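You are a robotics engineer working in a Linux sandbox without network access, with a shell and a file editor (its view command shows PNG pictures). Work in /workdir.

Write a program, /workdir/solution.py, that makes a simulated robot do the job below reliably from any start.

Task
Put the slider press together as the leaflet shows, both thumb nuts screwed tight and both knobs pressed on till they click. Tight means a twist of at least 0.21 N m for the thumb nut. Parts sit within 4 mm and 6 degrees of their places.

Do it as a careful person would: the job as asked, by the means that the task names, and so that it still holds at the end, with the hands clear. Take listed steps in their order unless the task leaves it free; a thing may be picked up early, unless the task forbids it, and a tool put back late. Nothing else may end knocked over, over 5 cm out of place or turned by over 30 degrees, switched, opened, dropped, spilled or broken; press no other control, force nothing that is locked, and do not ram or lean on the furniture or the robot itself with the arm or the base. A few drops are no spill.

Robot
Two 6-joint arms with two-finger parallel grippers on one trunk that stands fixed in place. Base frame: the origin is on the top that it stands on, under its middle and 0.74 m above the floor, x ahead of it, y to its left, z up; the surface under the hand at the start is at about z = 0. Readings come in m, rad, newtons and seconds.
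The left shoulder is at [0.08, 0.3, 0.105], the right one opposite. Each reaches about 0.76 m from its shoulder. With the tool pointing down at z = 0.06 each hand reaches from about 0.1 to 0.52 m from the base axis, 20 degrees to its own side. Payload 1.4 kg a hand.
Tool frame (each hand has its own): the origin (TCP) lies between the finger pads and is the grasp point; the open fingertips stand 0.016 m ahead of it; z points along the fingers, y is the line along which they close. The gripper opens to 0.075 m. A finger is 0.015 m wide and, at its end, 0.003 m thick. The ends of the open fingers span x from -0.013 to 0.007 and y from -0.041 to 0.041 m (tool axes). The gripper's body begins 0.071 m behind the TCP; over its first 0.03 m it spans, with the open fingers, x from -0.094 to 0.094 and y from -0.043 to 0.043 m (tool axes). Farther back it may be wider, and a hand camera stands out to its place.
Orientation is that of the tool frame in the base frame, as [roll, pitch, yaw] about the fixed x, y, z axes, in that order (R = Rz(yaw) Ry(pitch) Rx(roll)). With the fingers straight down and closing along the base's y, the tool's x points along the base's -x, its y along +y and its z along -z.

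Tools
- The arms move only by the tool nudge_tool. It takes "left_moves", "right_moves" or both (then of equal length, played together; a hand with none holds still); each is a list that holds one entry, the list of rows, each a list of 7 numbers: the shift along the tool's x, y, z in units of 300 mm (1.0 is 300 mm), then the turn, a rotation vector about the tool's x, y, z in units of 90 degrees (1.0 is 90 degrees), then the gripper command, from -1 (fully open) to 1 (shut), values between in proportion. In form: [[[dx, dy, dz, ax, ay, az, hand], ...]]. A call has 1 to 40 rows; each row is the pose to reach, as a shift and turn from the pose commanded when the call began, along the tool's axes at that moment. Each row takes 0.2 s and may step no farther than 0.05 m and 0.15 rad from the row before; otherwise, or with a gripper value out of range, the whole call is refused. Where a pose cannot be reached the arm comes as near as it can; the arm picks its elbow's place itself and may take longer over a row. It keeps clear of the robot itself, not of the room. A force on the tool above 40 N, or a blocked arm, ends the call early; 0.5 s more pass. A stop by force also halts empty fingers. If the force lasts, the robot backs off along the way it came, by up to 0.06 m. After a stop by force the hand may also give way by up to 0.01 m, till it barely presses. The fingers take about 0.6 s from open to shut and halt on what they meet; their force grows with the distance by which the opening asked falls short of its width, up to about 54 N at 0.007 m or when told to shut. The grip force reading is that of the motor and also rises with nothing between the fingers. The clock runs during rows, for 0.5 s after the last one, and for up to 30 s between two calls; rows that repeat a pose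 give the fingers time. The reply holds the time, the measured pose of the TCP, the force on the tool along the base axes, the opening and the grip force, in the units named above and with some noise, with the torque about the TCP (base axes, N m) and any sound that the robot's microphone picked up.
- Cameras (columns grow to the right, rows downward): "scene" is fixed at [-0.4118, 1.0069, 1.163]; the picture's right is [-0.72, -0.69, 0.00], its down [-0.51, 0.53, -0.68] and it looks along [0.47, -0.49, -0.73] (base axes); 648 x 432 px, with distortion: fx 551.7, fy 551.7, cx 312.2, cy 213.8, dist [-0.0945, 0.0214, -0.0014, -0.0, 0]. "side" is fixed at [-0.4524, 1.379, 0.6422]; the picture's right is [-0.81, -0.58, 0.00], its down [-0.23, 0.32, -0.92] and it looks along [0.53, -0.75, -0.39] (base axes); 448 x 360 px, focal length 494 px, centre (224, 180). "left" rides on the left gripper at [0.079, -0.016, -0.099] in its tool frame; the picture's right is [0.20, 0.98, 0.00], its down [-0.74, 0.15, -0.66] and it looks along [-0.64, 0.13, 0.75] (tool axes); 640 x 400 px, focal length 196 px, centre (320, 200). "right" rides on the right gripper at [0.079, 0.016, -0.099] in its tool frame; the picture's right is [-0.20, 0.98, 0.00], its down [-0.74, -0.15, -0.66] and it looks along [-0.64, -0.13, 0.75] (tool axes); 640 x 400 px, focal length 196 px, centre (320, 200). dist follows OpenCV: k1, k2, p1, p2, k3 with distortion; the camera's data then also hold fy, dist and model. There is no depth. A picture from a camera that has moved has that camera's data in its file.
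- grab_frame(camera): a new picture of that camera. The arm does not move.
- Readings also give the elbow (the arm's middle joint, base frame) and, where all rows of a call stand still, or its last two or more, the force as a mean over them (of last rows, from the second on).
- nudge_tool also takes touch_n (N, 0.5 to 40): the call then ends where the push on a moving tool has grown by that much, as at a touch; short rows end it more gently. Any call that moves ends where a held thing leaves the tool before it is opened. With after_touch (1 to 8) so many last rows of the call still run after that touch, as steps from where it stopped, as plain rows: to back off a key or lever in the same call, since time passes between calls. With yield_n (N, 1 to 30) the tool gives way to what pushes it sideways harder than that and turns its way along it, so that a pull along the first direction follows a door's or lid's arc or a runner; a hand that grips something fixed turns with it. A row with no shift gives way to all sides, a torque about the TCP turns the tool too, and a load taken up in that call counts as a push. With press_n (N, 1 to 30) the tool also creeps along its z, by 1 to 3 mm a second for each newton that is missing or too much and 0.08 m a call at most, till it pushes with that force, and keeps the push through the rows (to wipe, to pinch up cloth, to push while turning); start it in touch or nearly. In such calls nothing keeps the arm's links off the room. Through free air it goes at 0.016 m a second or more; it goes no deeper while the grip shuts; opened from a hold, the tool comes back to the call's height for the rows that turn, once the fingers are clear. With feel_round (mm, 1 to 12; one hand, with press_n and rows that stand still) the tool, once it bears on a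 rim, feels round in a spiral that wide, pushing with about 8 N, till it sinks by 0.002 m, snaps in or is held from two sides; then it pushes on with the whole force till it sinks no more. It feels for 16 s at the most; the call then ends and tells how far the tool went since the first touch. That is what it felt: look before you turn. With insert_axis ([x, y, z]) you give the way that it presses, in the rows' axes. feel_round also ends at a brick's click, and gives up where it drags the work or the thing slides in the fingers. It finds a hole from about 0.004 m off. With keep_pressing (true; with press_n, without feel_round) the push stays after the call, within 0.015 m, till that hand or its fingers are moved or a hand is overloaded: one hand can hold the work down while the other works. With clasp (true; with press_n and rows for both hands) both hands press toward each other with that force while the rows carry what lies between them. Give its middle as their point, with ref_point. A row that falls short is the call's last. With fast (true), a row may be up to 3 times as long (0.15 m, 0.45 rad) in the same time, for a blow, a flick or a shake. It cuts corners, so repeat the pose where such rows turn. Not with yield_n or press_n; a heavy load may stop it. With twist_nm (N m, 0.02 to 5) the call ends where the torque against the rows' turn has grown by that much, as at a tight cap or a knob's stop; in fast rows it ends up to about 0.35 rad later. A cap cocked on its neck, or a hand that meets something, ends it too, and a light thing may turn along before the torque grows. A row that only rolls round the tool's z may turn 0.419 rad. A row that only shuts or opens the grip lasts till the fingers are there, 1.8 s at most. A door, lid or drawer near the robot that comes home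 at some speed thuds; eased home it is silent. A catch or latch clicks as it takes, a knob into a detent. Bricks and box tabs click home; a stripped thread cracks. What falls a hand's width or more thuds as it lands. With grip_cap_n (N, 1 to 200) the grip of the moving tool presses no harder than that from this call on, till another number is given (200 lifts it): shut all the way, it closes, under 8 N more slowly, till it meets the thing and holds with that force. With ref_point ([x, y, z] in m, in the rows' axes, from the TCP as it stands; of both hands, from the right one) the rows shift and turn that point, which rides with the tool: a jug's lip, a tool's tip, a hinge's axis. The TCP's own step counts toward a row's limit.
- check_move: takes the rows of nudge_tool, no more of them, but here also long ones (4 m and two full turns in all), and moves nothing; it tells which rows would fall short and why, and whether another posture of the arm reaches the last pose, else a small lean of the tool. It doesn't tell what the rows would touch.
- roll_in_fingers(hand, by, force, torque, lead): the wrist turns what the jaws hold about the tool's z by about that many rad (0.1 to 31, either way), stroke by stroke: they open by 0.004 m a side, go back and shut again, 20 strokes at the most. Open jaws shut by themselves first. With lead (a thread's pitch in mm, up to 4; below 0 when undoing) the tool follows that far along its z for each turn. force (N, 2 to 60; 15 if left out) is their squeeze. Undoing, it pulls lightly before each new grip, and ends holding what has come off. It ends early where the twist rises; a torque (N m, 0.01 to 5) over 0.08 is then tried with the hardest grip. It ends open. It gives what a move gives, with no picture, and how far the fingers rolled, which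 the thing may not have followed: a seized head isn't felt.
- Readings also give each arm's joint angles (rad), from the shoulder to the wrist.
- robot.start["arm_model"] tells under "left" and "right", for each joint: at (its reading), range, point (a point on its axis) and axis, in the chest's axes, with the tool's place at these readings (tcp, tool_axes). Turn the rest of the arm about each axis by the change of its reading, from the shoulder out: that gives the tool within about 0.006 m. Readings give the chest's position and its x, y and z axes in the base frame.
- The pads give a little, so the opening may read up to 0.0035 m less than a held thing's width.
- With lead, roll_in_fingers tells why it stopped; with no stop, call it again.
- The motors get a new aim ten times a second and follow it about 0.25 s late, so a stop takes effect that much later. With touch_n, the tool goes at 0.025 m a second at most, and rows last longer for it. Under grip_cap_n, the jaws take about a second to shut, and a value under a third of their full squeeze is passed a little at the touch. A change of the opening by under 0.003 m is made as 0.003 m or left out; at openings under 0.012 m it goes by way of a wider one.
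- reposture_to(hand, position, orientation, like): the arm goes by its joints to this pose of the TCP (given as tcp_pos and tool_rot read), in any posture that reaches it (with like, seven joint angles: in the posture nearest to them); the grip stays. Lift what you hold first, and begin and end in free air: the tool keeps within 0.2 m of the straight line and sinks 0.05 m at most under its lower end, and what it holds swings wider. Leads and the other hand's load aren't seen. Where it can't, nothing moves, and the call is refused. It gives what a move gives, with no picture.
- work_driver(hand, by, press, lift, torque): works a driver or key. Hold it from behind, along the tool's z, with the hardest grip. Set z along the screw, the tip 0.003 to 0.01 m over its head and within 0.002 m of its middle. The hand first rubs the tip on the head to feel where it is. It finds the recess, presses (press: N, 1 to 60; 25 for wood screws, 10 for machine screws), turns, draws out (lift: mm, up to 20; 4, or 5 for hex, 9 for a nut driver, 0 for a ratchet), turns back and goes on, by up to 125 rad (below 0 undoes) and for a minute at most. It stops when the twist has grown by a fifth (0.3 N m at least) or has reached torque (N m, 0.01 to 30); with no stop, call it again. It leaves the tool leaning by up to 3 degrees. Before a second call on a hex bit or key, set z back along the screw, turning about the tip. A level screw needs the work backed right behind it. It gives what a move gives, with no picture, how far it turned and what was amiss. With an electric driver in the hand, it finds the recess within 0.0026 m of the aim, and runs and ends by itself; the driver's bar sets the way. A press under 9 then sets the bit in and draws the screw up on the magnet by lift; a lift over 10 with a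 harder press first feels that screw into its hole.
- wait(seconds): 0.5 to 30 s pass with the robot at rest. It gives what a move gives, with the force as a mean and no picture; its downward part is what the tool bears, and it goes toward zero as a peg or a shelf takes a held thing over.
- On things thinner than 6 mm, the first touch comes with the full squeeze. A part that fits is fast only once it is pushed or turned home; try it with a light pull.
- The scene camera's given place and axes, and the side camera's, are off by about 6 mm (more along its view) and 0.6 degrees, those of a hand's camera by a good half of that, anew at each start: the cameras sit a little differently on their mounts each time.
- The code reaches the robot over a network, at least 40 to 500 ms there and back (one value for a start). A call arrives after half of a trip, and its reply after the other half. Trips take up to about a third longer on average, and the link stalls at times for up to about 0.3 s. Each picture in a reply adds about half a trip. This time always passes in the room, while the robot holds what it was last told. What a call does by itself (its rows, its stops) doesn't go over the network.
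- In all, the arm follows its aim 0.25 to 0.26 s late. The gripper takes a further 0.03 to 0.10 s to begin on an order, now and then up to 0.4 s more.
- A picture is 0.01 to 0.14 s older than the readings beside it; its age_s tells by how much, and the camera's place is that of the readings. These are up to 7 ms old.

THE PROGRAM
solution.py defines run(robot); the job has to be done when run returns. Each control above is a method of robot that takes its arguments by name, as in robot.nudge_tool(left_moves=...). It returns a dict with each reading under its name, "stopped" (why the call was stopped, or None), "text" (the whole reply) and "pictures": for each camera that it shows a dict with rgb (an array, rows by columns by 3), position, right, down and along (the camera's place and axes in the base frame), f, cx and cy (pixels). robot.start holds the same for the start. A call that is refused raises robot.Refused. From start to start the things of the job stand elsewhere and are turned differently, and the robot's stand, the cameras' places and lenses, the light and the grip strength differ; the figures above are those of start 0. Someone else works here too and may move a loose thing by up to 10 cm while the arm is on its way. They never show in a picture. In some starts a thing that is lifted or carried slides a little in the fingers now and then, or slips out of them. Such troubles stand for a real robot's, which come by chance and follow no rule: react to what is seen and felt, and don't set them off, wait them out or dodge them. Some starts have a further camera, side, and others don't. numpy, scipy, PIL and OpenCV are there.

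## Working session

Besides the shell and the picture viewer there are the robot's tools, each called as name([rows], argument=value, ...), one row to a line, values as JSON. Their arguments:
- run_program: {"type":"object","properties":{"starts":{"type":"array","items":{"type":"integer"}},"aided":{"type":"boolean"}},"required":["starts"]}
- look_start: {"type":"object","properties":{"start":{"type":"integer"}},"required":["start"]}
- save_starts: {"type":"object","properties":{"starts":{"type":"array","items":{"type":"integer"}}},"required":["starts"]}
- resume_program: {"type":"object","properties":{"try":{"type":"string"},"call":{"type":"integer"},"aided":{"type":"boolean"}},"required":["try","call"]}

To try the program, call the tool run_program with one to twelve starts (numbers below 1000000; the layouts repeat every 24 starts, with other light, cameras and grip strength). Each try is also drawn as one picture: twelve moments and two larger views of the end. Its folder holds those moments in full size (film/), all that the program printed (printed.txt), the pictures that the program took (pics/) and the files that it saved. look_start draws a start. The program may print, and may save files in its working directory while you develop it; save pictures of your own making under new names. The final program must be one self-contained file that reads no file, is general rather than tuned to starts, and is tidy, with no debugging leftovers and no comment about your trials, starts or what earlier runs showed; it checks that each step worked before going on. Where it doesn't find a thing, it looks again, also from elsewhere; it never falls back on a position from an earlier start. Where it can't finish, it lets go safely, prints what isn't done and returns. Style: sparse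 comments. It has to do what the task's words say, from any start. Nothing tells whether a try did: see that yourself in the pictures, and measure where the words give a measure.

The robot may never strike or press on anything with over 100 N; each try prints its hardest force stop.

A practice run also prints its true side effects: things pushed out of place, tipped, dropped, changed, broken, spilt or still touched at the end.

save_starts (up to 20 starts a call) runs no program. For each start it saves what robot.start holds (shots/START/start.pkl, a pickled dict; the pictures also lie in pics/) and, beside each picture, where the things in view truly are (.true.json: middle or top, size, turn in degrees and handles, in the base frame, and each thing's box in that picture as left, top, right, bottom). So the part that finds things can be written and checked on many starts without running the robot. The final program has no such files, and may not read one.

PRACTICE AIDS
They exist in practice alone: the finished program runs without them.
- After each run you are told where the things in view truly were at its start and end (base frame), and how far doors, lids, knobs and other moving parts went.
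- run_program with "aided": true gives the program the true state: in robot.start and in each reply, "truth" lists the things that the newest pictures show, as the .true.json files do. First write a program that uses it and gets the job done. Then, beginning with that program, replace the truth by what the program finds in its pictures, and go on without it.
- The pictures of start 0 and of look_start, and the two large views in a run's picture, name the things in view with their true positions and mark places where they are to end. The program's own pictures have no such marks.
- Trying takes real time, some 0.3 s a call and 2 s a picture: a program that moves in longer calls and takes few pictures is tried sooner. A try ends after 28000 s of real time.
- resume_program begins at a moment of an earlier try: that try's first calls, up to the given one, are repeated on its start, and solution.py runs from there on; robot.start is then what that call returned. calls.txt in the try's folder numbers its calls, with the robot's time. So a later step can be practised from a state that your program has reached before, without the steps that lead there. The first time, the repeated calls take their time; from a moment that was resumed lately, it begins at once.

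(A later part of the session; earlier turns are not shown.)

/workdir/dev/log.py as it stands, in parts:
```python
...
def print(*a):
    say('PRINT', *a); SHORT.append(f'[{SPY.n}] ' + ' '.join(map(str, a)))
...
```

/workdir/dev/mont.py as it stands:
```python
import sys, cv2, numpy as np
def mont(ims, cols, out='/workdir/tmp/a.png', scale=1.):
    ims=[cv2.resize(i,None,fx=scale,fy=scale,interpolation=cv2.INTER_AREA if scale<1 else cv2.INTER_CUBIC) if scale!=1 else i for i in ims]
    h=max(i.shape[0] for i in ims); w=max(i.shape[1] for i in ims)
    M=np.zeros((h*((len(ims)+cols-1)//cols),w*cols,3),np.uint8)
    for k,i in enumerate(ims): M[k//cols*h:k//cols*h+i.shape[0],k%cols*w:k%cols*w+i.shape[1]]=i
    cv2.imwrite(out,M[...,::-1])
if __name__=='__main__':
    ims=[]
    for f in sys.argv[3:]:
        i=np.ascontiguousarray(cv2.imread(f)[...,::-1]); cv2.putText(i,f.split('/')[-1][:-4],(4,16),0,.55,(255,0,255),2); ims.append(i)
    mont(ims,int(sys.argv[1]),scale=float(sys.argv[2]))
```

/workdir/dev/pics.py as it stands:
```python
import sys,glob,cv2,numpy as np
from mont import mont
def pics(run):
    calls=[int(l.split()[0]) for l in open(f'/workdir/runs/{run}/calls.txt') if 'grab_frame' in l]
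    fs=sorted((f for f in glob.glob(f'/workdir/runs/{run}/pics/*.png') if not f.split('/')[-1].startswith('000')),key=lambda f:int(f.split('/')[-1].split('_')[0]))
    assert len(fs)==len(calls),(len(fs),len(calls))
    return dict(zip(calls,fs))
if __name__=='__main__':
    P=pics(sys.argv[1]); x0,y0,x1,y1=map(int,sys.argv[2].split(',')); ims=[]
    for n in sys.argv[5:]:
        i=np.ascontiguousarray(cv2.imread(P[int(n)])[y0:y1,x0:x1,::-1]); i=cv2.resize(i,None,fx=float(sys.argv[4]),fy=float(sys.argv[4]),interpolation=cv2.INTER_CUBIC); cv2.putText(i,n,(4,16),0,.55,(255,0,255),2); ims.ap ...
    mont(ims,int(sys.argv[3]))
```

```bash
cd /workdir/dev; cat > e.py <<'E'
import cv2,numpy as np
from mont import mont
ims=[]
for f in ['07_976s','08_1205s','09_1433s','10_1763s']:
    i=cv2.imread(f'/workdir/runs/037_start229/film/{f}.png')[:,:,::-1]
    print(i.shape)
    h,w=i.shape[:2]
    i=cv2.resize(np.ascontiguousarray(i[int(h*.22):int(h*.72),int(w*.18):int(w*.62)]),None,fx=2.4,fy=2.4,interpolation=cv2.INTER_CUBIC)
    cv2.putText(i,f,(4,16),0,.55,(255,0,255),2); ims.append(i)
mont(ims,2)
E
python3 e.py; cat ../src/i_find.py
```

```text
(400, 640, 3)
(400, 640, 3)
(400, 640, 3)
(400, 640, 3)


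# ---------------------------------------------------------------- finding things

PANEL = Block('panel', (.0335, .069), .0002, 'red', rounding=0)
# The leaflet's red panel and its body, from the middle of its lower edge.
TO_PANEL = pose(about(1, -LEAFLET_SLOPE)) @ pose(p=[.0555, -.101, 0])
TO_BODY = pose(about(1, -LEAFLET_SLOPE)) @ pose(p=[.167, 0, -.099])
FOUND = .6
GROOVES = .008, .0169


def find_leaflet(views):
    grid, best = TableGrid(.008), (.3, None)
    inner = [(x, y, 0) for x in (-.025, .025) for y in np.linspace(-.06, .06, 5)]
    outer = [(x, y, 0) for x in (-.044, .044) for y in (-.06, 0, .06)] + [(x, y, 0) for x in (-.025, .025) for y in (-.08, .08)]
    points = apply(TO_PANEL, inner + outer)
    votes = {z: vote(views, grid.at(z), 'red') for z in set(points[:, 2])}
    for yaw in deg(np.arange(-40, 41, 2)):
        cells = np.round(points @ about(2, yaw).T / grid.step).astype(int)
        seen = [np.roll(votes[z], (-i, -j), (0, 1)) for z, (i, j, _) in zip(points[:, 2], cells)]
        score = np.mean(seen[:len(inner)], 0) - np.mean(seen[len(inner):], 0)
        if score.max() > best[0]:
            best = score.max(), pose(about(2, yaw), grid.at(0)[np.unravel_index(score.argmax(), score.shape)])
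    if best[1] is not None:
        panel = Thing(PANEL, best[1] @ TO_PANEL)
        frame = fit([panel], best_views(views, panel.middle), best[1], [.005, .005, 1e-4, 1e-4, 1e-4, .05], (5, 3, 2))
        return Thing(LEAFLET, frame @ TO_BODY)


def best_views(views, spot, count=5):
    around = spot + .015 * np.vstack([np.eye(3), -np.eye(3)])
    return sorted((view for view in views if view.sees(around).mean() > .8 and norm(view.eye - spot) < .55),
                  key=lambda view: norm(view.eye - spot))[:count]


def busy_spots(views, least):
    """Places where the views agree on edges of several directions, the busiest first."""
    grid, total, weight = TableGrid(.003), 0, 0
    X = grid.at(.012)
    for view in views:
        uv = view.project(X)
        free = cv2.erode(sample(view.free, uv), np.ones((5, 5))) > .99
        a, b, c = gradients(sample(view.rgb, uv))
        a, b, c, share = (cv2.GaussianBlur(np.float32(t), (0, 0), 3.3) for t in (*(free / (a + c + 64) * [a, b, c]), free))
        minor = ((a + c) / 2 - np.hypot((a - c) / 2, b)) / np.maximum(share, .1)
        w = ramp(share, .5, .9) * ramp(norm(X - view.eye, axis=-1), .6, .25) ** 2
        total, weight = total + w * np.log(minor + .005), weight + w
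    busy = np.exp((total + .1 * np.log(.005)) / (weight + .1))
    X, busy = X[busy > least], busy[busy > least]
    while len(X):
        spot = X[busy.argmax()]
        yield spot
        far = norm(X - spot, axis=1) > .022
        X, busy = X[far], busy[far]


def gradients(image):
    x, y = cv2.Sobel(image, -1, 1, 0) / 8, cv2.Sobel(image, -1, 0, 1) / 8
    return (x * x).sum(-1), (x * y).sum(-1), (y * y).sum(-1)


class Patch:
    """A spot's surroundings in a view, at one scale, with the edges sorted by direction."""
    HALF, PIXEL, WAYS = 96, .00125, 8

    def __init__(self, view, spot):
        self.eye = view.eye
        self.R = turn_onto(UP, unit(spot - view.eye))
        self.f = norm(spot - view.eye) / self.PIXEL
        k = (np.arange(2 * self.HALF + 1) - self.HALF) / self.f
        uv = view.project(self.eye + np.stack([*np.meshgrid(k, k, indexing='xy'), np.ones((len(k),) * 2)], -1) @ self.R.T)
        self.free = cv2.erode(sample(view.free, uv), np.ones((5, 5)), borderValue=0) > .99
        a, b, c = gradients(sample(view.rgb, uv))
        strength, edges = ramp(np.sqrt(a + c), 1, 5) * self.free, []
        for way in np.arange(self.WAYS) * np.pi / self.WAYS:
            x, y = np.cos(way), np.sin(way)
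            edge = np.float32(strength * ((a * x * x + 2 * b * x * y + c * y * y) / (a + c + 1e-6)) ** 6)
            edges.append(cv2.GaussianBlur(edge, (0, 0), 1.2) - .8 * cv2.GaussianBlur(edge, (0, 0), 6))
        self.edges = np.array(edges)

    def match(self, shape, poses):
        """For poses that are turned alike: the edges along the outline, and its visible length."""
        T = poses[len(poses) // 2]
        X, m = shape.outline((self.eye - T[:3, 3]) @ T[:3, :3])
        X, m = (Y[::1 + len(Y) // 80] @ T[:3, :3].T @ self.R for Y in (X, m))
        Y = X + ((poses[:, :3, 3] - self.eye) @ self.R)[:, None]
        u, v = (np.clip(self.f * Y[..., k] / Y[..., 2] + self.HALF + .5, 0, 2 * self.HALF).astype(int) for k in (0, 1))
        way = np.round(np.arctan2(m[:, 1], m[:, 0]) / np.pi * self.WAYS).astype(int) % self.WAYS
        return np.array([self.edges[way, v, u].mean(1), self.free[v, u].mean(1)])


def attitudes(shape, freedom):
    """How a turned part may lie: on an end (freedom 0), also on its side (1), also leaning on something (2)."""
    step = .006 / np.hypot(shape.radius, shape.height / 2)
    lean = np.arange(step, max(.35, 2.2 * step), step)
    tilts = [tilt for tilt in shape.rests() if freedom or np.sin(tilt) < .01]
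    if freedom > 1:
        tilts += list(lean) + list(np.pi - lean) * (shape is not PLUNGER)
    return [about(2, yaw) @ about(1, tilt) for tilt in tilts if shape not in (RING, DISC) or tilt < 2
            for yaw in np.linspace(0, 2 * np.pi, 1 + int(2 * np.pi * np.sin(tilt) / step), endpoint=False)]


def colour_share(part, views):
    X = apply(part.T, part.shape.bulk + .7 * (part.shape.hull - part.shape.bulk))
    maps = [sample(view.map(part.shape.colour or 'yellow'), view.project(X)[None])[0, view.sees(X)] for view in views]
    share = np.concatenate(maps + [[0]]).mean()
    return ramp(share, .1, .5) if part.shape.colour else ramp(share, .5, .2)


def rests_flat(part, world):
    X = apply(part.T, part.shape.hull)
    X = X[X[:, 2] < X[:, 2].min() + .001]
    X = X[world.floor(X) > X[:, 2] - .002]
    return len(X) > 1 and cv2.pointPolygonTest(cv2.convexHull(np.float32(X[:, :2])), part.centre[:2].tolist(), True) > -.002


def bring_to_rest(part, views, world):
    """A part that nearly lies at rest on a flat top is taken to do so."""
    tilt = angle_between(part.axis, UP)
    rest = min(part.shape.rests(), key=lambda rest: abs(rest - tilt))
    R = rot((rest - tilt) * unit(np.cross(UP, part.axis))) @ part.T[:3, :3]
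    trial = Thing(part.shape, world.lay(part.shape, R, part.centre)[0])
    if abs(rest - tilt) < .35 and rests_flat(trial, world):
        fit([trial], views, pose(p=trial.centre), [.003, .003, .0005, .005, .005, .1], (3, 2), world.things)
        benefit = .2 if world.level(part.centre, part.size) else .06
        if agreement(trial, views, world.things) > agreement(part, views, world.things) - benefit:
            part.T = trial.T


def flipped(part):
    return part.T @ pose(about(0, np.pi), part.shape.height * UP)


def grooved(disc, views):
    """How much the disc's faces show grooves on its top and the pin's hole below, not the other way round."""
    total = 0
    for view in views:
        on_top = (view.eye - disc.middle) @ disc.axis > 0

        def shade(radius):
            X = apply(disc.T, circle_outline(on_top * DISC.height * UP, radius, UP)[0])
            return np.log(sample(view.rgb, view.project(X)[None])[0].sum(1) + 1), view.sees(X)

        def darker(radius, *beside):
            shades, seen = zip(*map(shade, (radius, *beside)))
            seen = np.all(seen, 0)
            return np.mean((np.mean(shades[1:], 0) - shades[0])[seen]) if seen.sum() > 8 else 0

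        signs = sum(darker(r, r - .002, r + .002) for r in GROOVES) - .3 * darker(.002, .0055)
        total += signs * (view.eye - disc.middle) @ disc.axis / norm(view.eye - disc.middle) ** 3
    return total


def square(half, count):
    k = np.linspace(-half, half, count)
    return np.stack(np.meshgrid(k, k, [0]), -1).reshape(-1, 3)


def identify(spot, shapes, views, world, freedom):
    """For each shape that may lie near the spot: its likeliest pose, with its likeness."""
    views, near = best_views(views, spot), square(.015, 11)
    shapes = [shape for shape in shapes
              if views and not (shape.colour and vote(views, spot + near[None], shape.colour).max() < .3)]
    patches, found = [Patch(view, spot) for view in views[:4] if shapes], {}

    def match(shape, poses):
        edges, length = sum(patch.match(shape, poses) for patch in patches)
        return edges / (length + .08 * len(patches))

    for shape in shapes:
        trials, chosen, middle = [], [], spot
        if shape.radius > .02:
            poses = world.lay(shape, np.eye(3), spot + square(.033, 23))
            middle = poses[match(shape, poses).argmax(), :3, 3]
        level = world.level(spot, shape.radius + .03)
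        for R in attitudes(shape, freedom - (level and freedom == 2)):
            centre = middle if abs(R[2, 2]) > .9 else spot
            poses = shifted(world.lay(shape, R, centre)[0], near) if level else world.lay(shape, R, centre + near)
            score = match(shape, poses)
            trials.append((score.max(), Thing(shape, poses[score.argmax()])))
        trials.sort(key=lambda trial: -trial[0])
        for score, part in trials:
            if score > max(.1, .6 * trials[0][0]) and len(chosen) < 5 and all(part.axis @ c.axis < .93 for c in chosen):
                chosen.append(part)
        for part in chosen:
            fit([part], views, pose(p=part.centre), [.004, .004, .002, .15, .15, .15], (3, 2, 2), world.things)
            bring_to_rest(part, views, world)
            if shape is DISC and grooved(part, views) < 0:
                part.T = flipped(part)
            edges = 1.9 * match(shape, part.T[None])[0] + .5 * agreement(part, views, world.things)
            part.likeness = edges * colour_share(part, views) * min(1, .7 + .1 * len(views))
            if not any(overlap(part, thing) for thing in world.things if thing not in world.boards):
                found[shape] = max(found.get(shape, part), part, key=lambda part: part.likeness)
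    if DISC in found and PLUNGER in found and found[PLUNGER].likeness > .75 * found[DISC].likeness:
        del found[DISC]
    return list(found.values())


def find_bridge(views, world):
    grid, found = TableGrid(.005), []
    X = grid.at(.016)
    known = [thing for thing in world.things if thing.shape in (PLATE, LEAFLET)]
    votes = vote(views, X, 'red') * np.all([thing.distance(X) > .004 for thing in known], 0)
    for x, y, yaw in find_rectangles(grid, np.float32(votes), BRIDGE.half, 2, .015):
        near = best_views(views, np.array([x, y, .01]), 6)
        part = Thing(BRIDGE, world.lay(BRIDGE, about(2, yaw), [x, y, 0])[0])
        fit([part], near, pose(about(2, yaw), part.middle), [.005, .008, .004, .04, .03, .05], (6, 4, 3, 2), world.things)
        bring_to_rest(part, near, world)
        part.likeness = 1.4 * agreement(part, near, world.things) * colour_share(part, near)
        found.append(part)
    return found


def overlap(a, b):
    if norm(a.middle - b.middle) > a.size + b.size:
        return False
    return min(a.distance(apply(b.T, b.shape.hull)).min(), b.distance(apply(a.T, a.shape.hull)).min(),
               a.distance(b.centre) - .006, b.distance(a.centre) - .006) < -.0045


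def share_out(found, wanted):
    """The likeliest parts, at most one in a place and one for each wanted shape."""
    places = []
    for part in sorted((part for part in found if part.likeness > FOUND), key=lambda part: -part.likeness):
        place = next((place for place in places if overlap(place[0], part)), None)
        if place is None:
            places.append([part])
        else:
            place.append(part)
    best = [[next((part for part in place if part.shape is shape), None) for shape in wanted] for place in places]
    scores = np.reshape([[part.likeness if part else 0 for part in row] for row in best], (len(places), len(wanted)))
    return [best[i][k] for i, k in zip(*linear_sum_assignment(scores, maximize=True)) if scores[i, k]]


def find_parts(views, world, around=np.zeros(3), within=np.inf):
    """Adds to the world those missing parts that the views show."""
    if BRIDGE in world.missing():
        world.parts += share_out(find_bridge(views, world), [BRIDGE])
    for freedom, least in ((0, .09), (2, .09), (3, .05)):
        wanted, found = [shape for shape in world.missing() if shape is not BRIDGE], []
        solid = [thing for thing in world.things if isinstance(thing.shape, Round) or thing.shape in (LEAFLET, BRIDGE)]
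        for spot in busy_spots(views, least) if wanted else ():
            free = min(thing.distance(spot + [[0, 0, 0], [0, 0, .012]]).min() for thing in solid) > .003
            if free and world.on_bench(spot) and norm((spot - around)[:2]) < within:
                found += identify(spot, dict.fromkeys(wanted), views, world, freedom)
        for part in share_out([part for part in found if freedom or part.stands], wanted):
            others = identify(part.centre, [part.shape], views, world, max(freedom, 2))
            world.parts.append(max([part] + others, key=lambda other: other.likeness + .03 * (other is part)))
```

View /workdir/tmp/a.png

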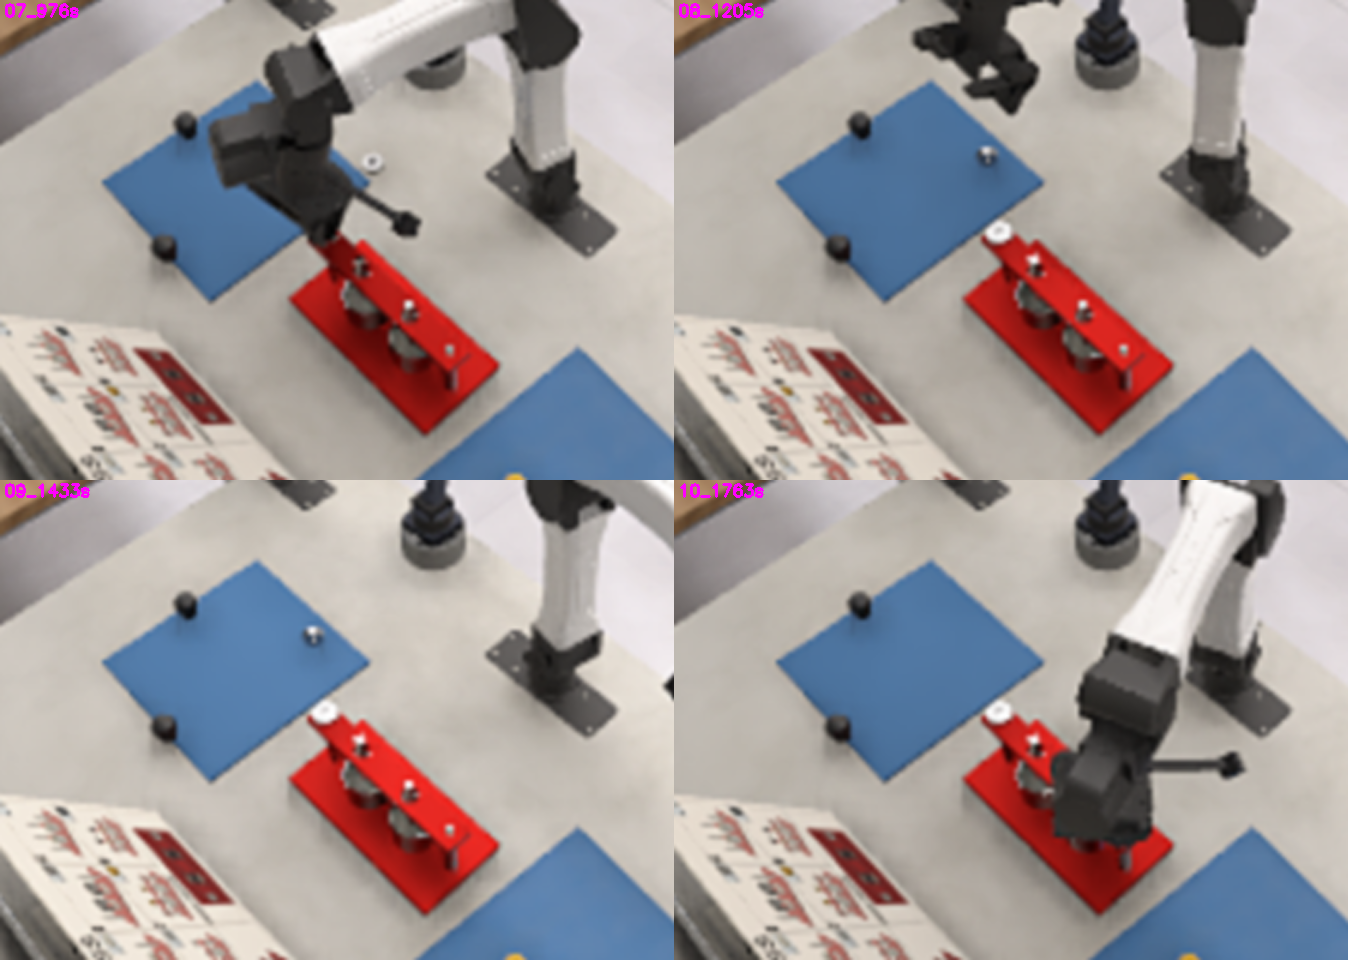

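```bash
cd /workdir/dev; cat r.py | head -80; grep -n "NUT = " -A3 ../src/e_parts.py; grep -n "def rests" -A22 ../src/e_parts.py; awk '$2>1040 && $2<1640' ../runs/037_start229/calls.txt | grep grab | awk '{printf "%s@%d ", $1, $2}'
```

```text
RESUME = [('032_start173', 672), ('032_start182', 737)]
126:NUT = Round('thumb nut', None, [(7.5, 0), (7.5, 4.2), (13.4, 4.2), (14.9, 5.2), (14.9, 15)], [(4.3, 15), (4.3, 0)])
127-BUSH = Round('bush', 'yellow', [(8, 0), (9.8, 1.6), (9.8, 12), (13.45, 12), (14, 12.55), (14, 21.45), (13.45, 22)],
128-             [(7.1, 22), (7.1, 0)])
129-KNOB = Round('knob', 'black', [(8.9, 0), (11.8, 2.5), (11.8, 17.2), (16.6, 20.1), (16.6, 29.9), (13.95, 34)],
22:    def rests(self):
23-        """The tilts at which it can lie on a flat top."""
24-        rim = np.vstack([self.outside, self.outside * [-1, 1]])
25-        rim = rim[cv2.convexHull(np.float32(rim), returnPoints=False).ravel()]
26-        return sorted(abs(np.arctan2(q[1] - p[1], q[0] - p[0])) for p, q in zip(rim, np.roll(rim, -1, 0))
27-                      if p[0] + q[0] >= 0 and norm(q - p) > (.015 if self.height > .1 else .004))
28-
29-    def distance(self, X):
30-        r, z = np.hypot(X[..., 0], X[..., 1]), X[..., 2]
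31-        return np.min([corner_distance(r - max(r0, r1), np.abs(z - (z0 + z1) / 2) - (z1 - z0) / 2)
32-                       for (r0, z0), (r1, z1) in zip(self.outside, self.outside[1:]) if z1 > z0], 0)
33-
34-    def top(self, X):
35-        r = np.hypot(X[..., 0], X[..., 1])[..., None]
36-        over = (r >= self.section[-1, 0]) & (r < self.outside[:, 0])
37-        return np.where(over, self.outside[:, 1], -np.inf).max(-1)
38-
39-    def hides(self, X, eye):
40-        d = eye - X
41-        dz = np.where(np.abs(d[:, 2]) < 1e-7, 1e-7, d[:, 2])
42-        (r0, z0), (r1, z1) = self.section.T[..., None], np.roll(self.section, -1, 0).T[..., None]
43-        ends = np.stack([z0 - X[:, 2] - 1e-7, z1 - X[:, 2] + 1e-7]) / dz
44-        # Along each ray, within each band of the section: the squared radius less that of the band's cone.
--
89:    def rests(self):
90-        return [0.]
91-
92-    def distance(self, X):
93-        flat = corner_distance(np.abs(X[..., 0]) - self.half[0], np.abs(X[..., 1]) - self.half[1])
94-        for y, r in self.holes:
95-            flat = np.maximum(flat, r - np.hypot(X[..., 0], X[..., 1] - y))
96-        return corner_distance(flat, np.abs(X[..., 2] - self.height / 2) - self.height / 2)
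97-
98-    def top(self, X):
99-        return np.where(np.all(np.abs(X[..., :2]) < self.half - .002, -1), self.height, -np.inf)
100-
101-    def hides(self, X, eye):
102-        d = eye - X
103-        ends = (np.array([[*-self.half, 0], [*self.half, self.height]])[:, None] - X) / np.where(d == 0, 1e-9, d)
104-        return np.maximum(ends.min(0).max(1), 0) < np.minimum(ends.max(0).min(1), 1)
105-
106-    def outline(self, eye):
107-        if eye[2] < self.height / 2:
108-            X, m = self.outline(eye * [1, 1, -1] + self.height * UP)
109-            return X * [1, 1, -1] + self.height * UP, m * [1, 1, -1]
110-        step = max(.002, norm(eye) / 70)
111-        pieces = [slab_outline(self.half, 0, self.height, self.rounding, eye, 1.5 * step)]
508@1054 513@1066 515@1069 518@1085 520@1086 526@1097 533@1116 537@1128 542@1142 547@1166 553@1177 556@1184 565@1205 567@1209 572@1223 576@1240 578@1242 580@1244 582@1246 584@1248 586@1251 588@1253 590@1255 592@1258 594@1262 596@1264 598@1266 600@1268 602@1272 604@1274 607@1279 609@1281 611@1283 613@1286 615@1287 617@1290 619@1292 621@1295 623@1298 625@1300 627@1302 629@1304 631@1307 633@1309 636@1344 638@1347 640@1348 642@1350 644@1352 646@1355 648@1358 650@1359 652@1362 654@1363 656@1365 658@1367 660@1370 662@1371 665@1377 667@1378 669@1380 671@1382 673@1384 675@1388 677@1390 679@1392 681@1396 683@1398 685@1399 687@1401 689@1405 691@1407 696@1443 699@1449 701@1453 703@1459 712@1479 715@1493 720@1507 723@1512 725@1516 729@1520 731@1524 733@1525 740@1542 
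```

```bash
cd /workdir/dev; awk '$2>1400 && $2<1760' ../runs/037_start229/calls.txt | grep grab | awk '{printf "%s@%d ", $1, $2}'; echo; awk '$2>980 && $2<1060' ../runs/037_start229/calls.txt | grep grab | awk '{printf "%s@%d ", $1, $2}'; python3 pics.py 037_start229 140,20,500,290 4 1 508 513 515 518 520 526 533 537 542 547 553 556 565 567 572 696 699 701 703 712 715 720 723 725
```

```text
687@1401 689@1405 691@1407 696@1443 699@1449 701@1453 703@1459 712@1479 715@1493 720@1507 723@1512 725@1516 729@1520 731@1524 733@1525 740@1542 
490@992 494@1021 508@1054 
```

View /workdir/tmp/a.png

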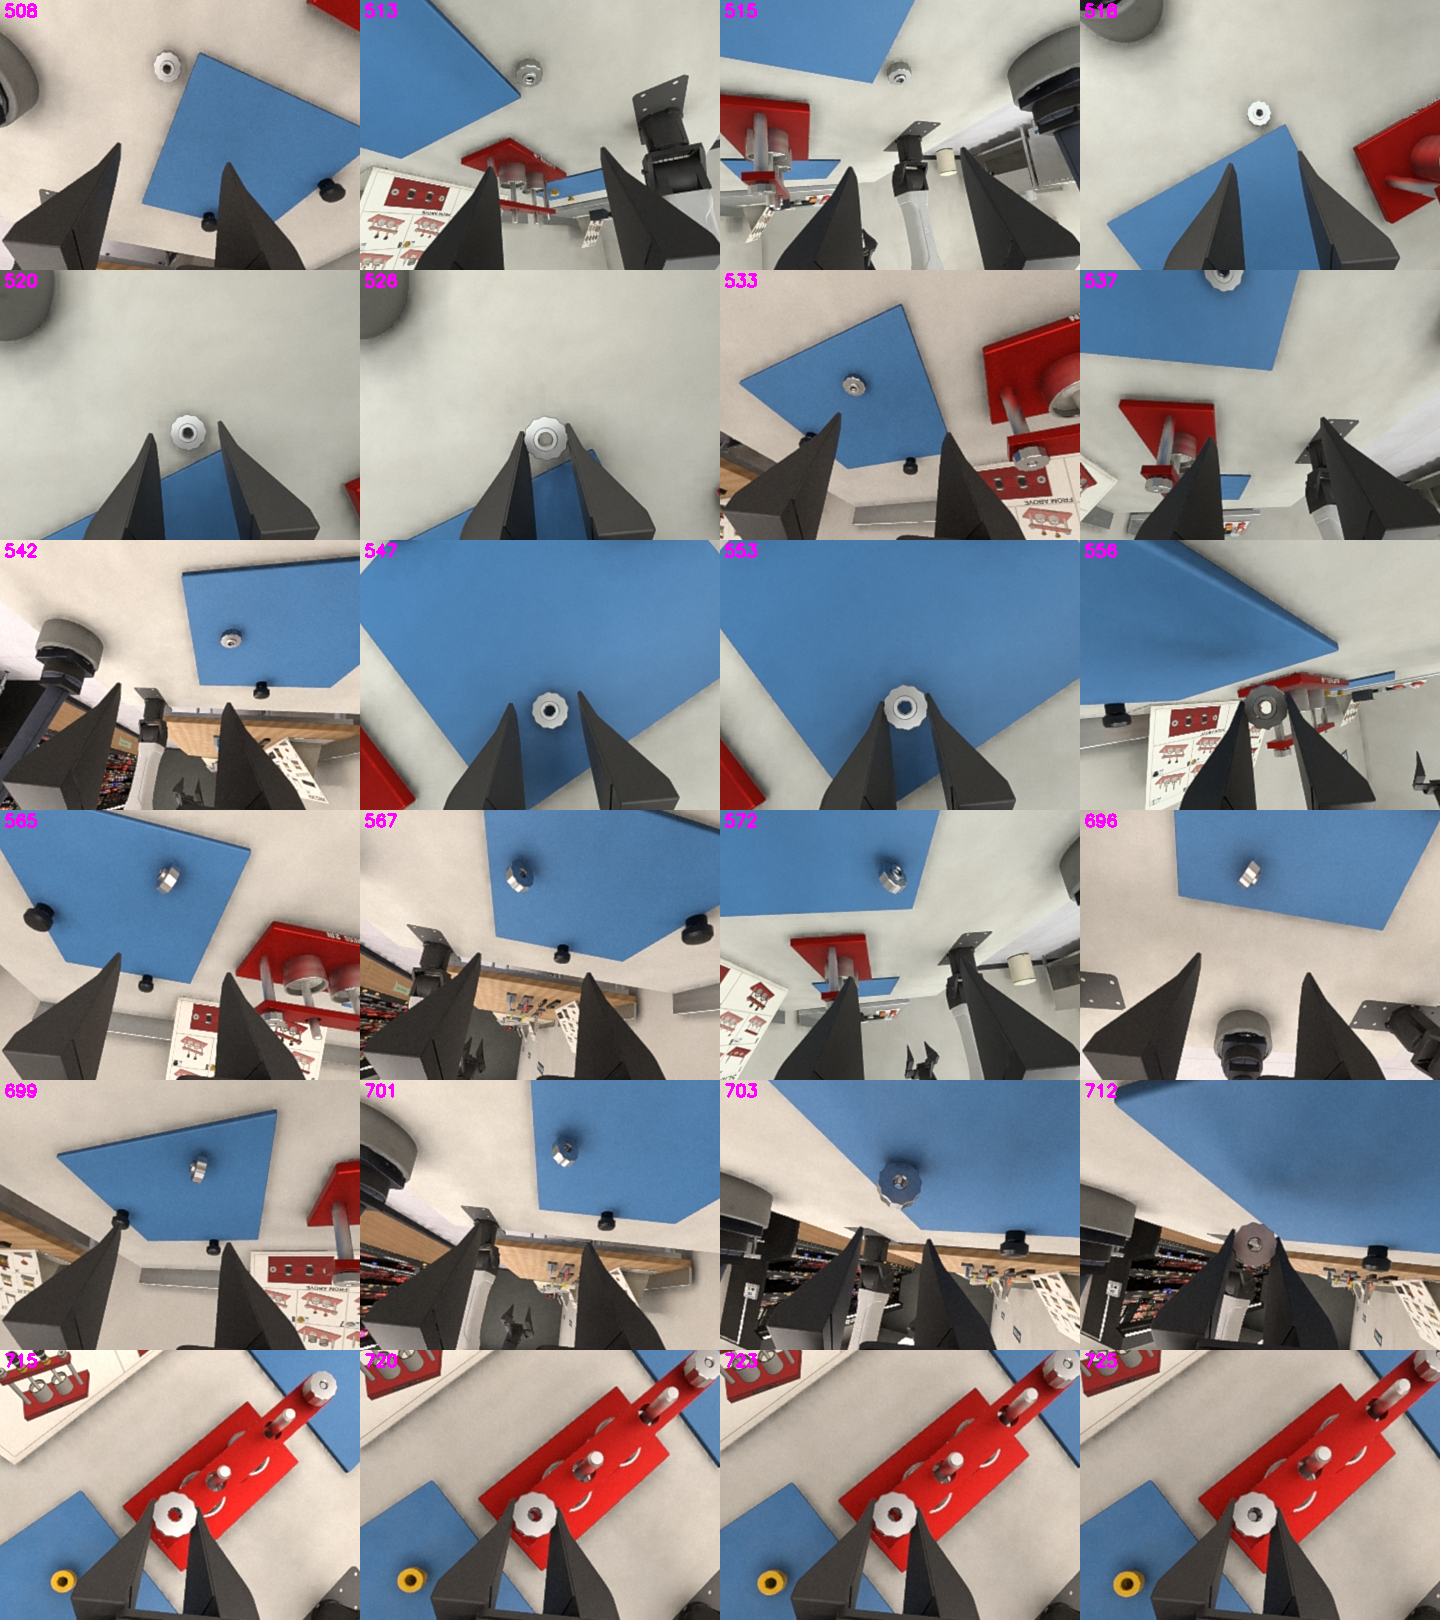

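```bash
cd /workdir; cat dev/log.py; cat dev/build.py; cat src/f_world.py; sed -n 556,580p runs/037_start229/calls.txt
```

```text
import pickle, time, traceback, io, glob, functools, builtins
np.set_printoptions(precision=1, suppress=True, linewidth=220)
TRUE = {'forming disc': DISC, 'forming ring': RING, 'plunger': PLUNGER, 'thumb nut': NUT, 'guide bush': BUSH, 'press knob': KNOB, 'press bridge': BRIDGE}
LOG = dict(calls=[], looks=[], fits=[], states={})
TXT, SHORT, DEPTH, LAST = [], [], [0], []
SH = {v.name: v for v in list(globals().values()) if isinstance(v, (Round, Block))}
RESUME, STOP, T0 = None, 1, time.time()
CLASSES = {k: v for k, v in globals().items() if isinstance(v, type)}
class Spy:
    def __init__(s, robot):
        s.r, s.start, s.Refused, s.n, s.truth, s.all, s.t = robot, robot.start, robot.Refused, 0, [], [], 0
        s.note(robot.start)
    def note(s, r):
        if r.get('truth'): s.truth = r['truth']; s.all += r['truth']
        s.t = r.get('time', s.t)
    def __getattr__(s, name):
        def call(**kw):
            r = getattr(s.r, name)(**kw); s.n += 1; s.note(r)
            LOG['calls'].append((s.n, name, {k: np.float32(v) if 'moves' in k else v for k, v in kw.items()}, {k: np.float32(v) if isinstance(v, list) and v and not isinstance(v[0], (dict, str)) else v for k, v in r.items() if k not in ('pictures', 'truth', 'text') and 'chest' not in k and 'elbow' not in k}))
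            extra = {k: v for k, v in r.items() if v is not None and k not in s.start and k not in ('truth', 'taken') and 'allow a turn' not in k and 'mean force' not in k}
            if extra or r.get('stopped'): say('!!', name, r.get('stopped'), extra)
            return r
        return call
def say(*a):
    TXT.append(f'{SPY.n:4d} {SPY.t:5.0f} {time.time() - T0:5.0f} ' + ' ' * DEPTH[0] + ' '.join(map(str, a)))
def print(*a):
    say('PRINT', *a); SHORT.append(f'[{SPY.n}] ' + ' '.join(map(str, a)))
def mm(A, B):
    x = motion(A, B); return np.r_[x[:3] * 1e3, np.degrees(x[3:])].round(1)
def lo(T):
    return f'{T[:3, 3] * 1e3} tilt {np.degrees(T[:2, 2])}'
def true_frame():
    B = [t for t in SPY.all if t['name'] == 'press base']
    return pose(about(2, wrap(2 * deg(B[-1]['yaw'] + 90)) / 2), [*B[-1]['centre'][:2], 0]) if B else None
def true_of(part, base):
    F = true_frame()
    if F is None or base is None: return ''
    c = apply(inv(base), part.middle)
    t = [(norm(apply(inv(F), t['centre']) - c), k) for k, t in enumerate(SPY.truth) if TRUE.get(t['name']) is part.shape]
    if not t: return 'true ?'
    t = SPY.truth[min(t)[1]]
    return f"true-est {1e3 * (apply(inv(F), t['centre']) - c)} t{t['tilt']}"
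def nm(x):
    if isinstance(x, Thing): return f'{x.shape.name}@{x.centre * 1e3}t{np.degrees(angle_between(x.axis, UP)):.0f}'
    if isinstance(x, (Arm, Seat)): return x.name
    if isinstance(x, Move):
        G = x.part.T @ x.grasp
        return f'{x.arm.name} {nm(x.part)} cost {x.cost:.1f} steep {np.degrees(np.arccos(-G[2, 2])):.0f} at {1e3 * apply(x.grasp, ANCHOR)} open {x.opening:.3f}' + (f' -> {lo(x.release)}' if x.release is not None else '')
    if isinstance(x, (Exception, int)): return repr(x)
    return ''
def trace(cls, name, after=None, head=True):
    f = getattr(cls, name)
    def g(s, *a, **k):
        if head: say(name, *map(nm, a)); DEPTH[0] += 1
        LAST.clear(); t0 = time.process_time()
        try:
            r = f(s, *a, **k)
            if after: after(s, r, *a)
            return r
        finally:
            DEPTH[0] -= head
            if time.process_time() - t0 > 15: say(f'({name} cpu {time.process_time() - t0:.0f})')
    setattr(cls, name, g)
_look, _fit, _agree, _best = Arm.look, fit, agreement, best_move
def look(s):
    v = _look(s); v.n = s.robot.n
    LOG['looks'].append(dict(n=v.n, arm=s.name, j=v.j, swung=v.swung, width=v.width, f=v.f, centre=v.centre, truth=s.robot.truth, in_hand=s.in_hand if s.held else None,
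        held=s.held.shape.name if s.held else None, error=s.error.copy(), seat=s.camera_seat.copy(), things=[(t.shape.name, t.T.copy(), t is s.held) for t in s.world.things]))
    return v
Arm.look = look
def fit(things, views, *a, **k):
    before = [t.T.copy() for t in things]; r = _fit(things, views, *a, **k)
    if len(views) <= 2: LOG['fits'].append(dict(n=[v.n for v in views], C=[v.C.copy() for v in views], things=[(t.shape.name, b, t.T.copy()) for t, b in zip(things, before)]))
    return r
def agreement(*a, **k):
    r = _agree(*a, **k); LAST.append(round(float(r), 2)); return r
def best_move(*a):
    t0 = time.process_time(); m = _best(*a); say('move', nm(m), f'cpu {time.process_time() - t0:.0f}'); return m
def parts_line(s, *a):
    W = s.world
    for p in W.loose(): say('part', nm(p), f'{p.likeness:.2f}', true_of_any(p, W.base))
    say('missing', [x.name for x in W.missing()])
def true_of_any(p, base):
    now, SPY.truth = SPY.truth, SPY.all[-600:]
    r = true_of(p, base); SPY.truth = now; return r
trace(Observer, 'survey', parts_line)
def after_inspect(s, r, part):
    for p in s.world.loose(part.shape): say('now', nm(p), f'{p.likeness:.2f}', true_of_any(p, s.world.base))
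    say('missing', [x.name for x in s.world.missing()])
trace(Observer, 'inspect', after_inspect)
_still, _held, _press = Observer.still_there, Observer.measure_held, Observer.measure_press
def still_there(s, part, views, *a, **k):
    T = part.T; LAST.clear(); r = _still(s, part, views, *a, **k); say('still', part.shape.name, r, LAST, mm(T, part.T), true_of(part, s.world.base)); return r
def measure_held(s, view, **k):
    a = view.arm; T = a.in_hand; LAST.clear()
    try: return _held(s, view, **k)
    finally: say('held', LAST[:1], max(LAST, default=0), len(LAST), mm(T, a.in_hand), f'w {a.width * 1e3:.1f}')
def measure_press(s, view, *a):
    LAST.clear(); r = _press(s, view, *a); say('press', LAST, mm(s.world.base, r)); return r
Observer.still_there, Observer.measure_held, Observer.measure_press = still_there, measure_held, measure_press
trace(Observer, 'sight', lambda s, r, arm: say('SIGHT', lo(r[1]), true_of(arm.held, r[0]), 'F', arm.reply[arm.name + '_ft_force']), False)
trace(Observer, 'locate', lambda s, r, part, seat, view: say('LOCATE', LAST, r is not None and lo(r), r is not None and true_of(Thing(part.shape, r), np.eye(4))), False)
trace(Arm, 'settle', lambda s, r, goal, *a: say('settle', mm(s.tool_pose(goal), s.tool_pose(s.j))), False)
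trace(Arm, 'bear_down', lambda s, r, j, f: say('bear', f, r, 'F', s.reply[s.name + '_ft_force'], lo(inv(s.world.base) @ s.held.T)), False)
trace(Arm, 'ease_down')
trace(Arm, 'set_grip', lambda s, r, o: say(f'grip {o * 1e3:.0f} -> {s.width * 1e3:.1f}', s.reply[s.name + '_grip_force']), False)
for name in 'close_on put_down insert leave tighten press_home recover finish check_plungers'.split(): trace(Job, name)
class Pk(pickle.Pickler):
    def persistent_id(s, o):
        if isinstance(o, Spy): return 'spy'
        if isinstance(o, (Round, Block)) and SH.get(o.name) is o: return o.name
        if o is MAST: return 'MAST'
        if isinstance(o, type) and CLASSES.get(o.__name__) is o: return 'class ' + o.__name__
        if isinstance(o, dict) and 'pictures' in o: return 'reply'
class Un(pickle.Unpickler):
    def persistent_load(s, i):
        return SPY if i == 'spy' else MAST if i == 'MAST' else SPY.start if i == 'reply' else CLASSES[i[6:]] if i[:6] == 'class ' else SH[i]
def dump(job):
    b = io.BytesIO(); Pk(b).dump((job, SPY.all[-100:])); LOG['states'][SPY.n] = b.getvalue()
_advance = Job.advance
def advance(s, seat):
    if RESUME and sum('=== advance' in l for l in TXT) >= STOP: raise SystemExit
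    dump(s); say('=== advance', seat.name); open('log.txt', 'w').write('\n'.join(TXT) + '\n'); return _advance(s, seat)
Job.advance = advance
_run, _Job = run, Job
def run(robot):
    global SPY, Job
    SPY = Spy(robot); t0 = time.process_time()
    try:
        if RESUME:
            name, SPY.n = min(RESUME, key=lambda r: abs([c[3]['time'] for c in pickle.load(open(glob.glob(f'/workdir/runs/{r[0]}*/log.pkl')[0], 'rb'))['calls'] if c[0] <= r[1] and 'time' in c[3]][-1] - robot.start['time']))
            job, SPY.all = Un(io.BytesIO(pickle.load(open(glob.glob(f'/workdir/runs/{name}*/log.pkl')[0], 'rb'))['states'][SPY.n])).load()
            job.work = job.assemble
            class Job(_Job):
                def __new__(cls, robot): return job
        _run(SPY)
    except BaseException:
        say(traceback.format_exc()); 'SystemExit' in TXT[-1] or SHORT.append(f'[{SPY.n}] ' + traceback.format_exc()[-500:])
    open('log.txt', 'w').write('\n'.join(TXT) + '\n'); pickle.dump(LOG, open('log.pkl', 'wb'))
import glob,sys
src=''.join(open(f).read() for f in sorted(glob.glob('/workdir/src/[a-y]_*.py')))
for f in sys.argv[1:]: src+='\n\n'+open(f).read()
open('/workdir/solution.py','w').write(src); compile(src,'s','exec'); print(len(src.splitlines()),'lines')


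# ---------------------------------------------------------------- collisions

WALL_X, BENCH_FRONT, BENCH_HALF, REACH = .77, -.06, .63, .67
MAST = Thing(Round('mast', None, [(55, 0), (55, 800)]), np.eye(4))
ARM_FOOT = Block('foot plate', (.021, .092), .048), Round('foot', None, [(44, 0), (44, 101)])
PLATE = Block('base plate', BASE_HALF, BASE_TOP - BASE_BOTTOM)
LEAFLET, LEAFLET_SLOPE = Block('leaflet', (.162, .21), .1), deg(55.3)


class World:
    """Everything that the arms must keep clear of."""

    def __init__(self):
        self.arms, self.heard = [], ''
        self.base, self.fixed, self.leaflet, self.press, self.boards, self.parts = None, [MAST], [], [], [], []

    @property
    def things(self):
        return self.fixed + self.leaflet + self.boards + self.press + self.parts

    @property
    def assembly(self):
        return self.press + [part for part in self.parts if part.fitted]

    def loose(self, shape=None):
        return [part for part in self.parts if not part.fitted and shape in (None, part.shape)]

    def set_base(self, T):
        for thing in self.assembly:
            thing.T = T @ inv(self.base) @ thing.T
        self.base = T
        self.press = [Thing(PLATE, shifted(T, BASE_BOTTOM * UP))] + [
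            Thing(shape, T @ pose(p=[0, side * y, 0])) for shape, y in ((POST, POST_Y), (PAD, PAD_Y)) for side in (-1, 1)]

    def missing(self):
        shapes = list(KIT)
        for part in self.parts:
            shapes.remove(part.shape)
        return shapes

    def gaps(self, X, radii=0., ignore=(), reach=.05):
        """Distances of balls from the room and the things in it; exact up to reach."""
        radii = np.broadcast_to(radii, X.shape[:-1])
        gap = np.minimum(X[..., 2], WALL_X - X[..., 0]) - radii
        x, y, z = (np.ascontiguousarray(c) for c in np.moveaxis(X, -1, 0))
        for thing in self.things:
            if thing not in ignore:
                (x0, y0, _), (x1, y1, z1) = thing.bounds
                near = np.maximum(np.maximum(np.maximum(x0 - x, x - x1), np.maximum(y0 - y, y - y1)), z - z1) < radii + reach
                if near.any():
                    gap[near] = np.minimum(gap[near], thing.distance(X[near]) - radii[near])
        return gap

    def floor(self, X):
        """The height of what a loose part would lie on at these places."""
        height = np.zeros(X.shape[:-1])
        for thing in self.boards + self.assembly:
            near = np.hypot(*np.moveaxis(X[..., :2] - thing.T[:2, 3], -1, 0)) < thing.shape.radius
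            if near.any():
                height[near] = np.maximum(height[near], thing.T[2, 3] + thing.shape.top(apply(inv(thing.T), X[near])))
        return height

    def level(self, places, radius):
        return np.ptp(self.floor(places[..., None, :] + circle_outline(0, radius, UP)[0]), axis=-1) == 0

    def on_bench(self, X, margin=0.):
        reached = np.min([norm(X - arm.foot[:3, 3], axis=-1) for arm in self.arms], 0) < REACH
        return reached & (X[..., 0] > BENCH_FRONT + margin) & (np.abs(X[..., 1] - self.base[1, 3]) < BENCH_HALF - margin)

    def lay(self, shape, R, places):
        """The poses of a shape, turned by R, let down with its bulk over each place."""
        hull = (shape.hull - shape.bulk) @ R.T
        hull = hull[hull[:, 2] < hull[:, 2].min() + BASE_TOP]
        places = np.atleast_2d(places) * [1, 1, 0]
        heights = (self.floor(places[:, None] + hull) - hull[:, 2]).max(1)
        return pose(R, places + heights[:, None] * UP - R @ shape.bulk)


def capsule_distance(X, a, b):
    d = b - a
    t = np.clip(np.sum((X - a) * d, -1, keepdims=True) / np.sum(d * d, -1, keepdims=True), 0, 1)
    return norm(X - a - t * d, axis=-1)


class Body(Kinematics):
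    """An arm's shape, and ways through the room for it."""

    def __init__(self, start, name, world):
        super().__init__(start, name)
        self.world = world
        self.held, self.in_hand, self.gripped = None, None, None
        self.parked = np.array([self.side * 1.3, -.1, 1.55, 1., 0, 0])
        self.barred = [np.full(6, 9.)]
        world.arms.append(self)

    def skeleton(self, j):
        """The tool's pose, and the joints' points followed by two in the motor that stands out ahead of the wrist."""
        T, points, axes = chain(self.true_joints(j))
        wrist, hub = points[..., 3:4, :], points[..., 4:5, :]
        motor = hub + [[.06], [.03]] * axes[..., 4:5, :] + [[0], [.47]] * (wrist - hub)
        return self.true_foot() @ T, apply(self.true_foot(), np.concatenate([points, motor], -2))

    def from_barred(self, j):
        """How far joints are from those at which the arm has been stopped."""
        return norm(j[..., None, :] - self.barred, axis=-1).min(-1)

    def leeway(self, j):
        """The robot itself keeps the open hand, as it reads, well off the arms' feet: the room left, reckoned warily."""
        T, hand, room = self.foot @ chain(j)[0], self.hand_balls(OPEN), np.ones(len(j))
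        for arm in self.world.arms:
            near = norm(T[:, :3, 3] - arm.foot[:3, 3], axis=1) < .28
            if near.any():
                X = apply(T[near], hand[:, :3]) - arm.foot[:3, 3]
                room[near] = .4 * ((np.minimum(*(shape.distance(X) for shape in ARM_FOOT)) - hand[:, 3]).min(1) - .015)
        return room

    def clearance(self, j, width, ignore=(), load=None, reach=.05):
        """The least gap between the arm, with the load's points (tool frame), and anything else."""
        T, P = self.skeleton(np.atleast_2d(j))
        hand = self.hand_balls(width)
        if load is not None:
            hand = np.vstack([hand, np.c_[load, np.zeros(len(load))]])
        s = np.linspace(1, 0, 6, endpoint=False)[:, None]
        links = [P[:, None, k] * (1 - s) + P[:, None, k + 1] * s for k in (2, 1)]
        X = np.concatenate([apply(T, hand[:, :3]), P[:, 6:]] + links, 1)
        radii = np.r_[hand[:, 3], [.046] * 2, [.048] * 12]
        gap = self.world.gaps(X, radii, (*ignore, self.held), reach)
        n = len(hand)
        own = capsule_distance(X[:, :n], P[:, None, 1], P[:, None, 2]) - .045 - radii[:n]
        gap = np.minimum(np.minimum(gap.min(1), own.min(1)), self.leeway(np.atleast_2d(j)))
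        for other in self.world.arms:
            if other is not self:
                U, Q = other.skeleton(other.parked)
                Q = np.vstack([Q[:5], apply(U, [[0, 0, -.09], [0, 0, 0]])])
                big = radii > .005
                for a, b, thickness in zip(Q, Q[1:], (.06, .06, .06, .06, .1, .1)):
                    gap = np.minimum(gap, (capsule_distance(X[:, big], a, b) - radii[big]).min(1) - thickness)
        return gap

    def load(self):
        return None if self.held is None else apply(self.in_hand, self.held.shape.hull)

    def between(self, a, b, step):
        """Joint rows from a to b in which neither the elbow nor any part of the hand goes much farther than step."""
        probe = chain(a + (b - a) * np.linspace(0, 1, 9)[:, None])[0]
        turns = np.arccos(np.clip((np.sum(probe[1:, :3, :3] * probe[:-1, :3, :3], (1, 2)) - 1) / 2, -1, 1))
        length = 8 * np.maximum(norm(np.diff(probe[:, :3, 3], axis=0), axis=1), .36 * turns).max()
        length = max(length, .6 * np.abs(b - a)[1:3].max())
        return a + (b - a) * np.linspace(0, 1, 2 + int(length / step))[1:, None]

    def route(self, start, goal, width, ignore=(), margin=.025):
        """Joint waypoints to the goal that keep the margin, or near both ends what gap these leave."""
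        load, rng = self.load(), np.random.default_rng(0)
        ends = np.array([start, goal])
        end_gaps, end_poses = self.clearance(ends, width, ignore, load), self.tool_pose(ends)
        marks = np.array([[0, 0, 0], [.085, 0, -.1], [-.09, 0, -.07]])

        def free(j):
            away = norm(apply(self.tool_pose(j), marks)[:, None] - apply(end_poses, marks), axis=-1).max(-1)
            needed = np.minimum(margin, (end_gaps - .002 + .1 * np.maximum(away - .02, 0)).min(1))
            unbarred = self.from_barred(j) > min(.25, self.from_barred(ends).min() - .03)
            return unbarred & (self.clearance(j, width, ignore, load, margin) > needed)

        nodes, known = ends, {}
        for spread in (0, .25, .5, .9):
            if spread:
                lifted = [self.joints(shifted(T, z * UP)) for T in end_poses for z in (.03, .07, .12)]
                mix = rng.choice([0, 0, .3, .5, .7, 1, 1], 80)[:, None]
                extra = start + (goal - start) * mix + spread * (rng.normal(size=(80, 6)) * [.4, .4, .5, .5, .4, 1]
                                                                 - [0, .6, .4, 0, 0, 0])
                extra = np.vstack([lifted, extra])
                extra = extra[self.spare(extra) > .02]
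                nodes = np.vstack([nodes, extra[free(extra)][:30]]) if len(extra) else nodes
            cost = norm((nodes[:, None] - nodes) * [2, 2, 1.5, 1, 1, .5], axis=-1) + .1
            for _ in range(150):
                for (a, b), good in known.items():
                    if not good:
                        cost[a, b] = cost[b, a] = 0
                length, before = dijkstra(cost, indices=0, return_predecessors=True)
                if np.isinf(length[1]):
                    break
                way = [1]
                while way[0]:
                    way.insert(0, before[way[0]])
                for a, b in zip(way, way[1:]):
                    if (a, b) not in known:
                        known[a, b] = free(self.between(nodes[a], nodes[b], .018)).all()
                    if not known[a, b]:
                        break
                else:
                    return nodes[way[1:]]
        if margin > .01:
            return self.route(start, goal, width, ignore, .008)
        raise Trouble(f'no free way for the {self.name} arm')
556 1184.8 s grab_frame
557 1186.7 s nudge_tool
558 1189.1 s nudge_tool
559 1190.7 s nudge_tool
560 1192.1 s nudge_tool
561 1194.5 s nudge_tool
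562 1199.0 s nudge_tool
563 1200.3 s nudge_tool
564 1204.9 s nudge_tool
565 1205.0 s grab_frame
566 1208.9 s nudge_tool
567 1209.0 s grab_frame
568 1213.6 s nudge_tool
569 1216.0 s nudge_tool
570 1220.4 s nudge_tool
571 1223.0 s nudge_tool
572 1223.1 s grab_frame
573 1234.5 s nudge_tool
574 1237.1 s nudge_tool
575 1240.0 s nudge_tool
576 1240.1 s grab_frame
577 1242.0 s nudge_tool
578 1242.0 s grab_frame
579 1244.5 s nudge_tool
580 1244.8 s grab_frame
```

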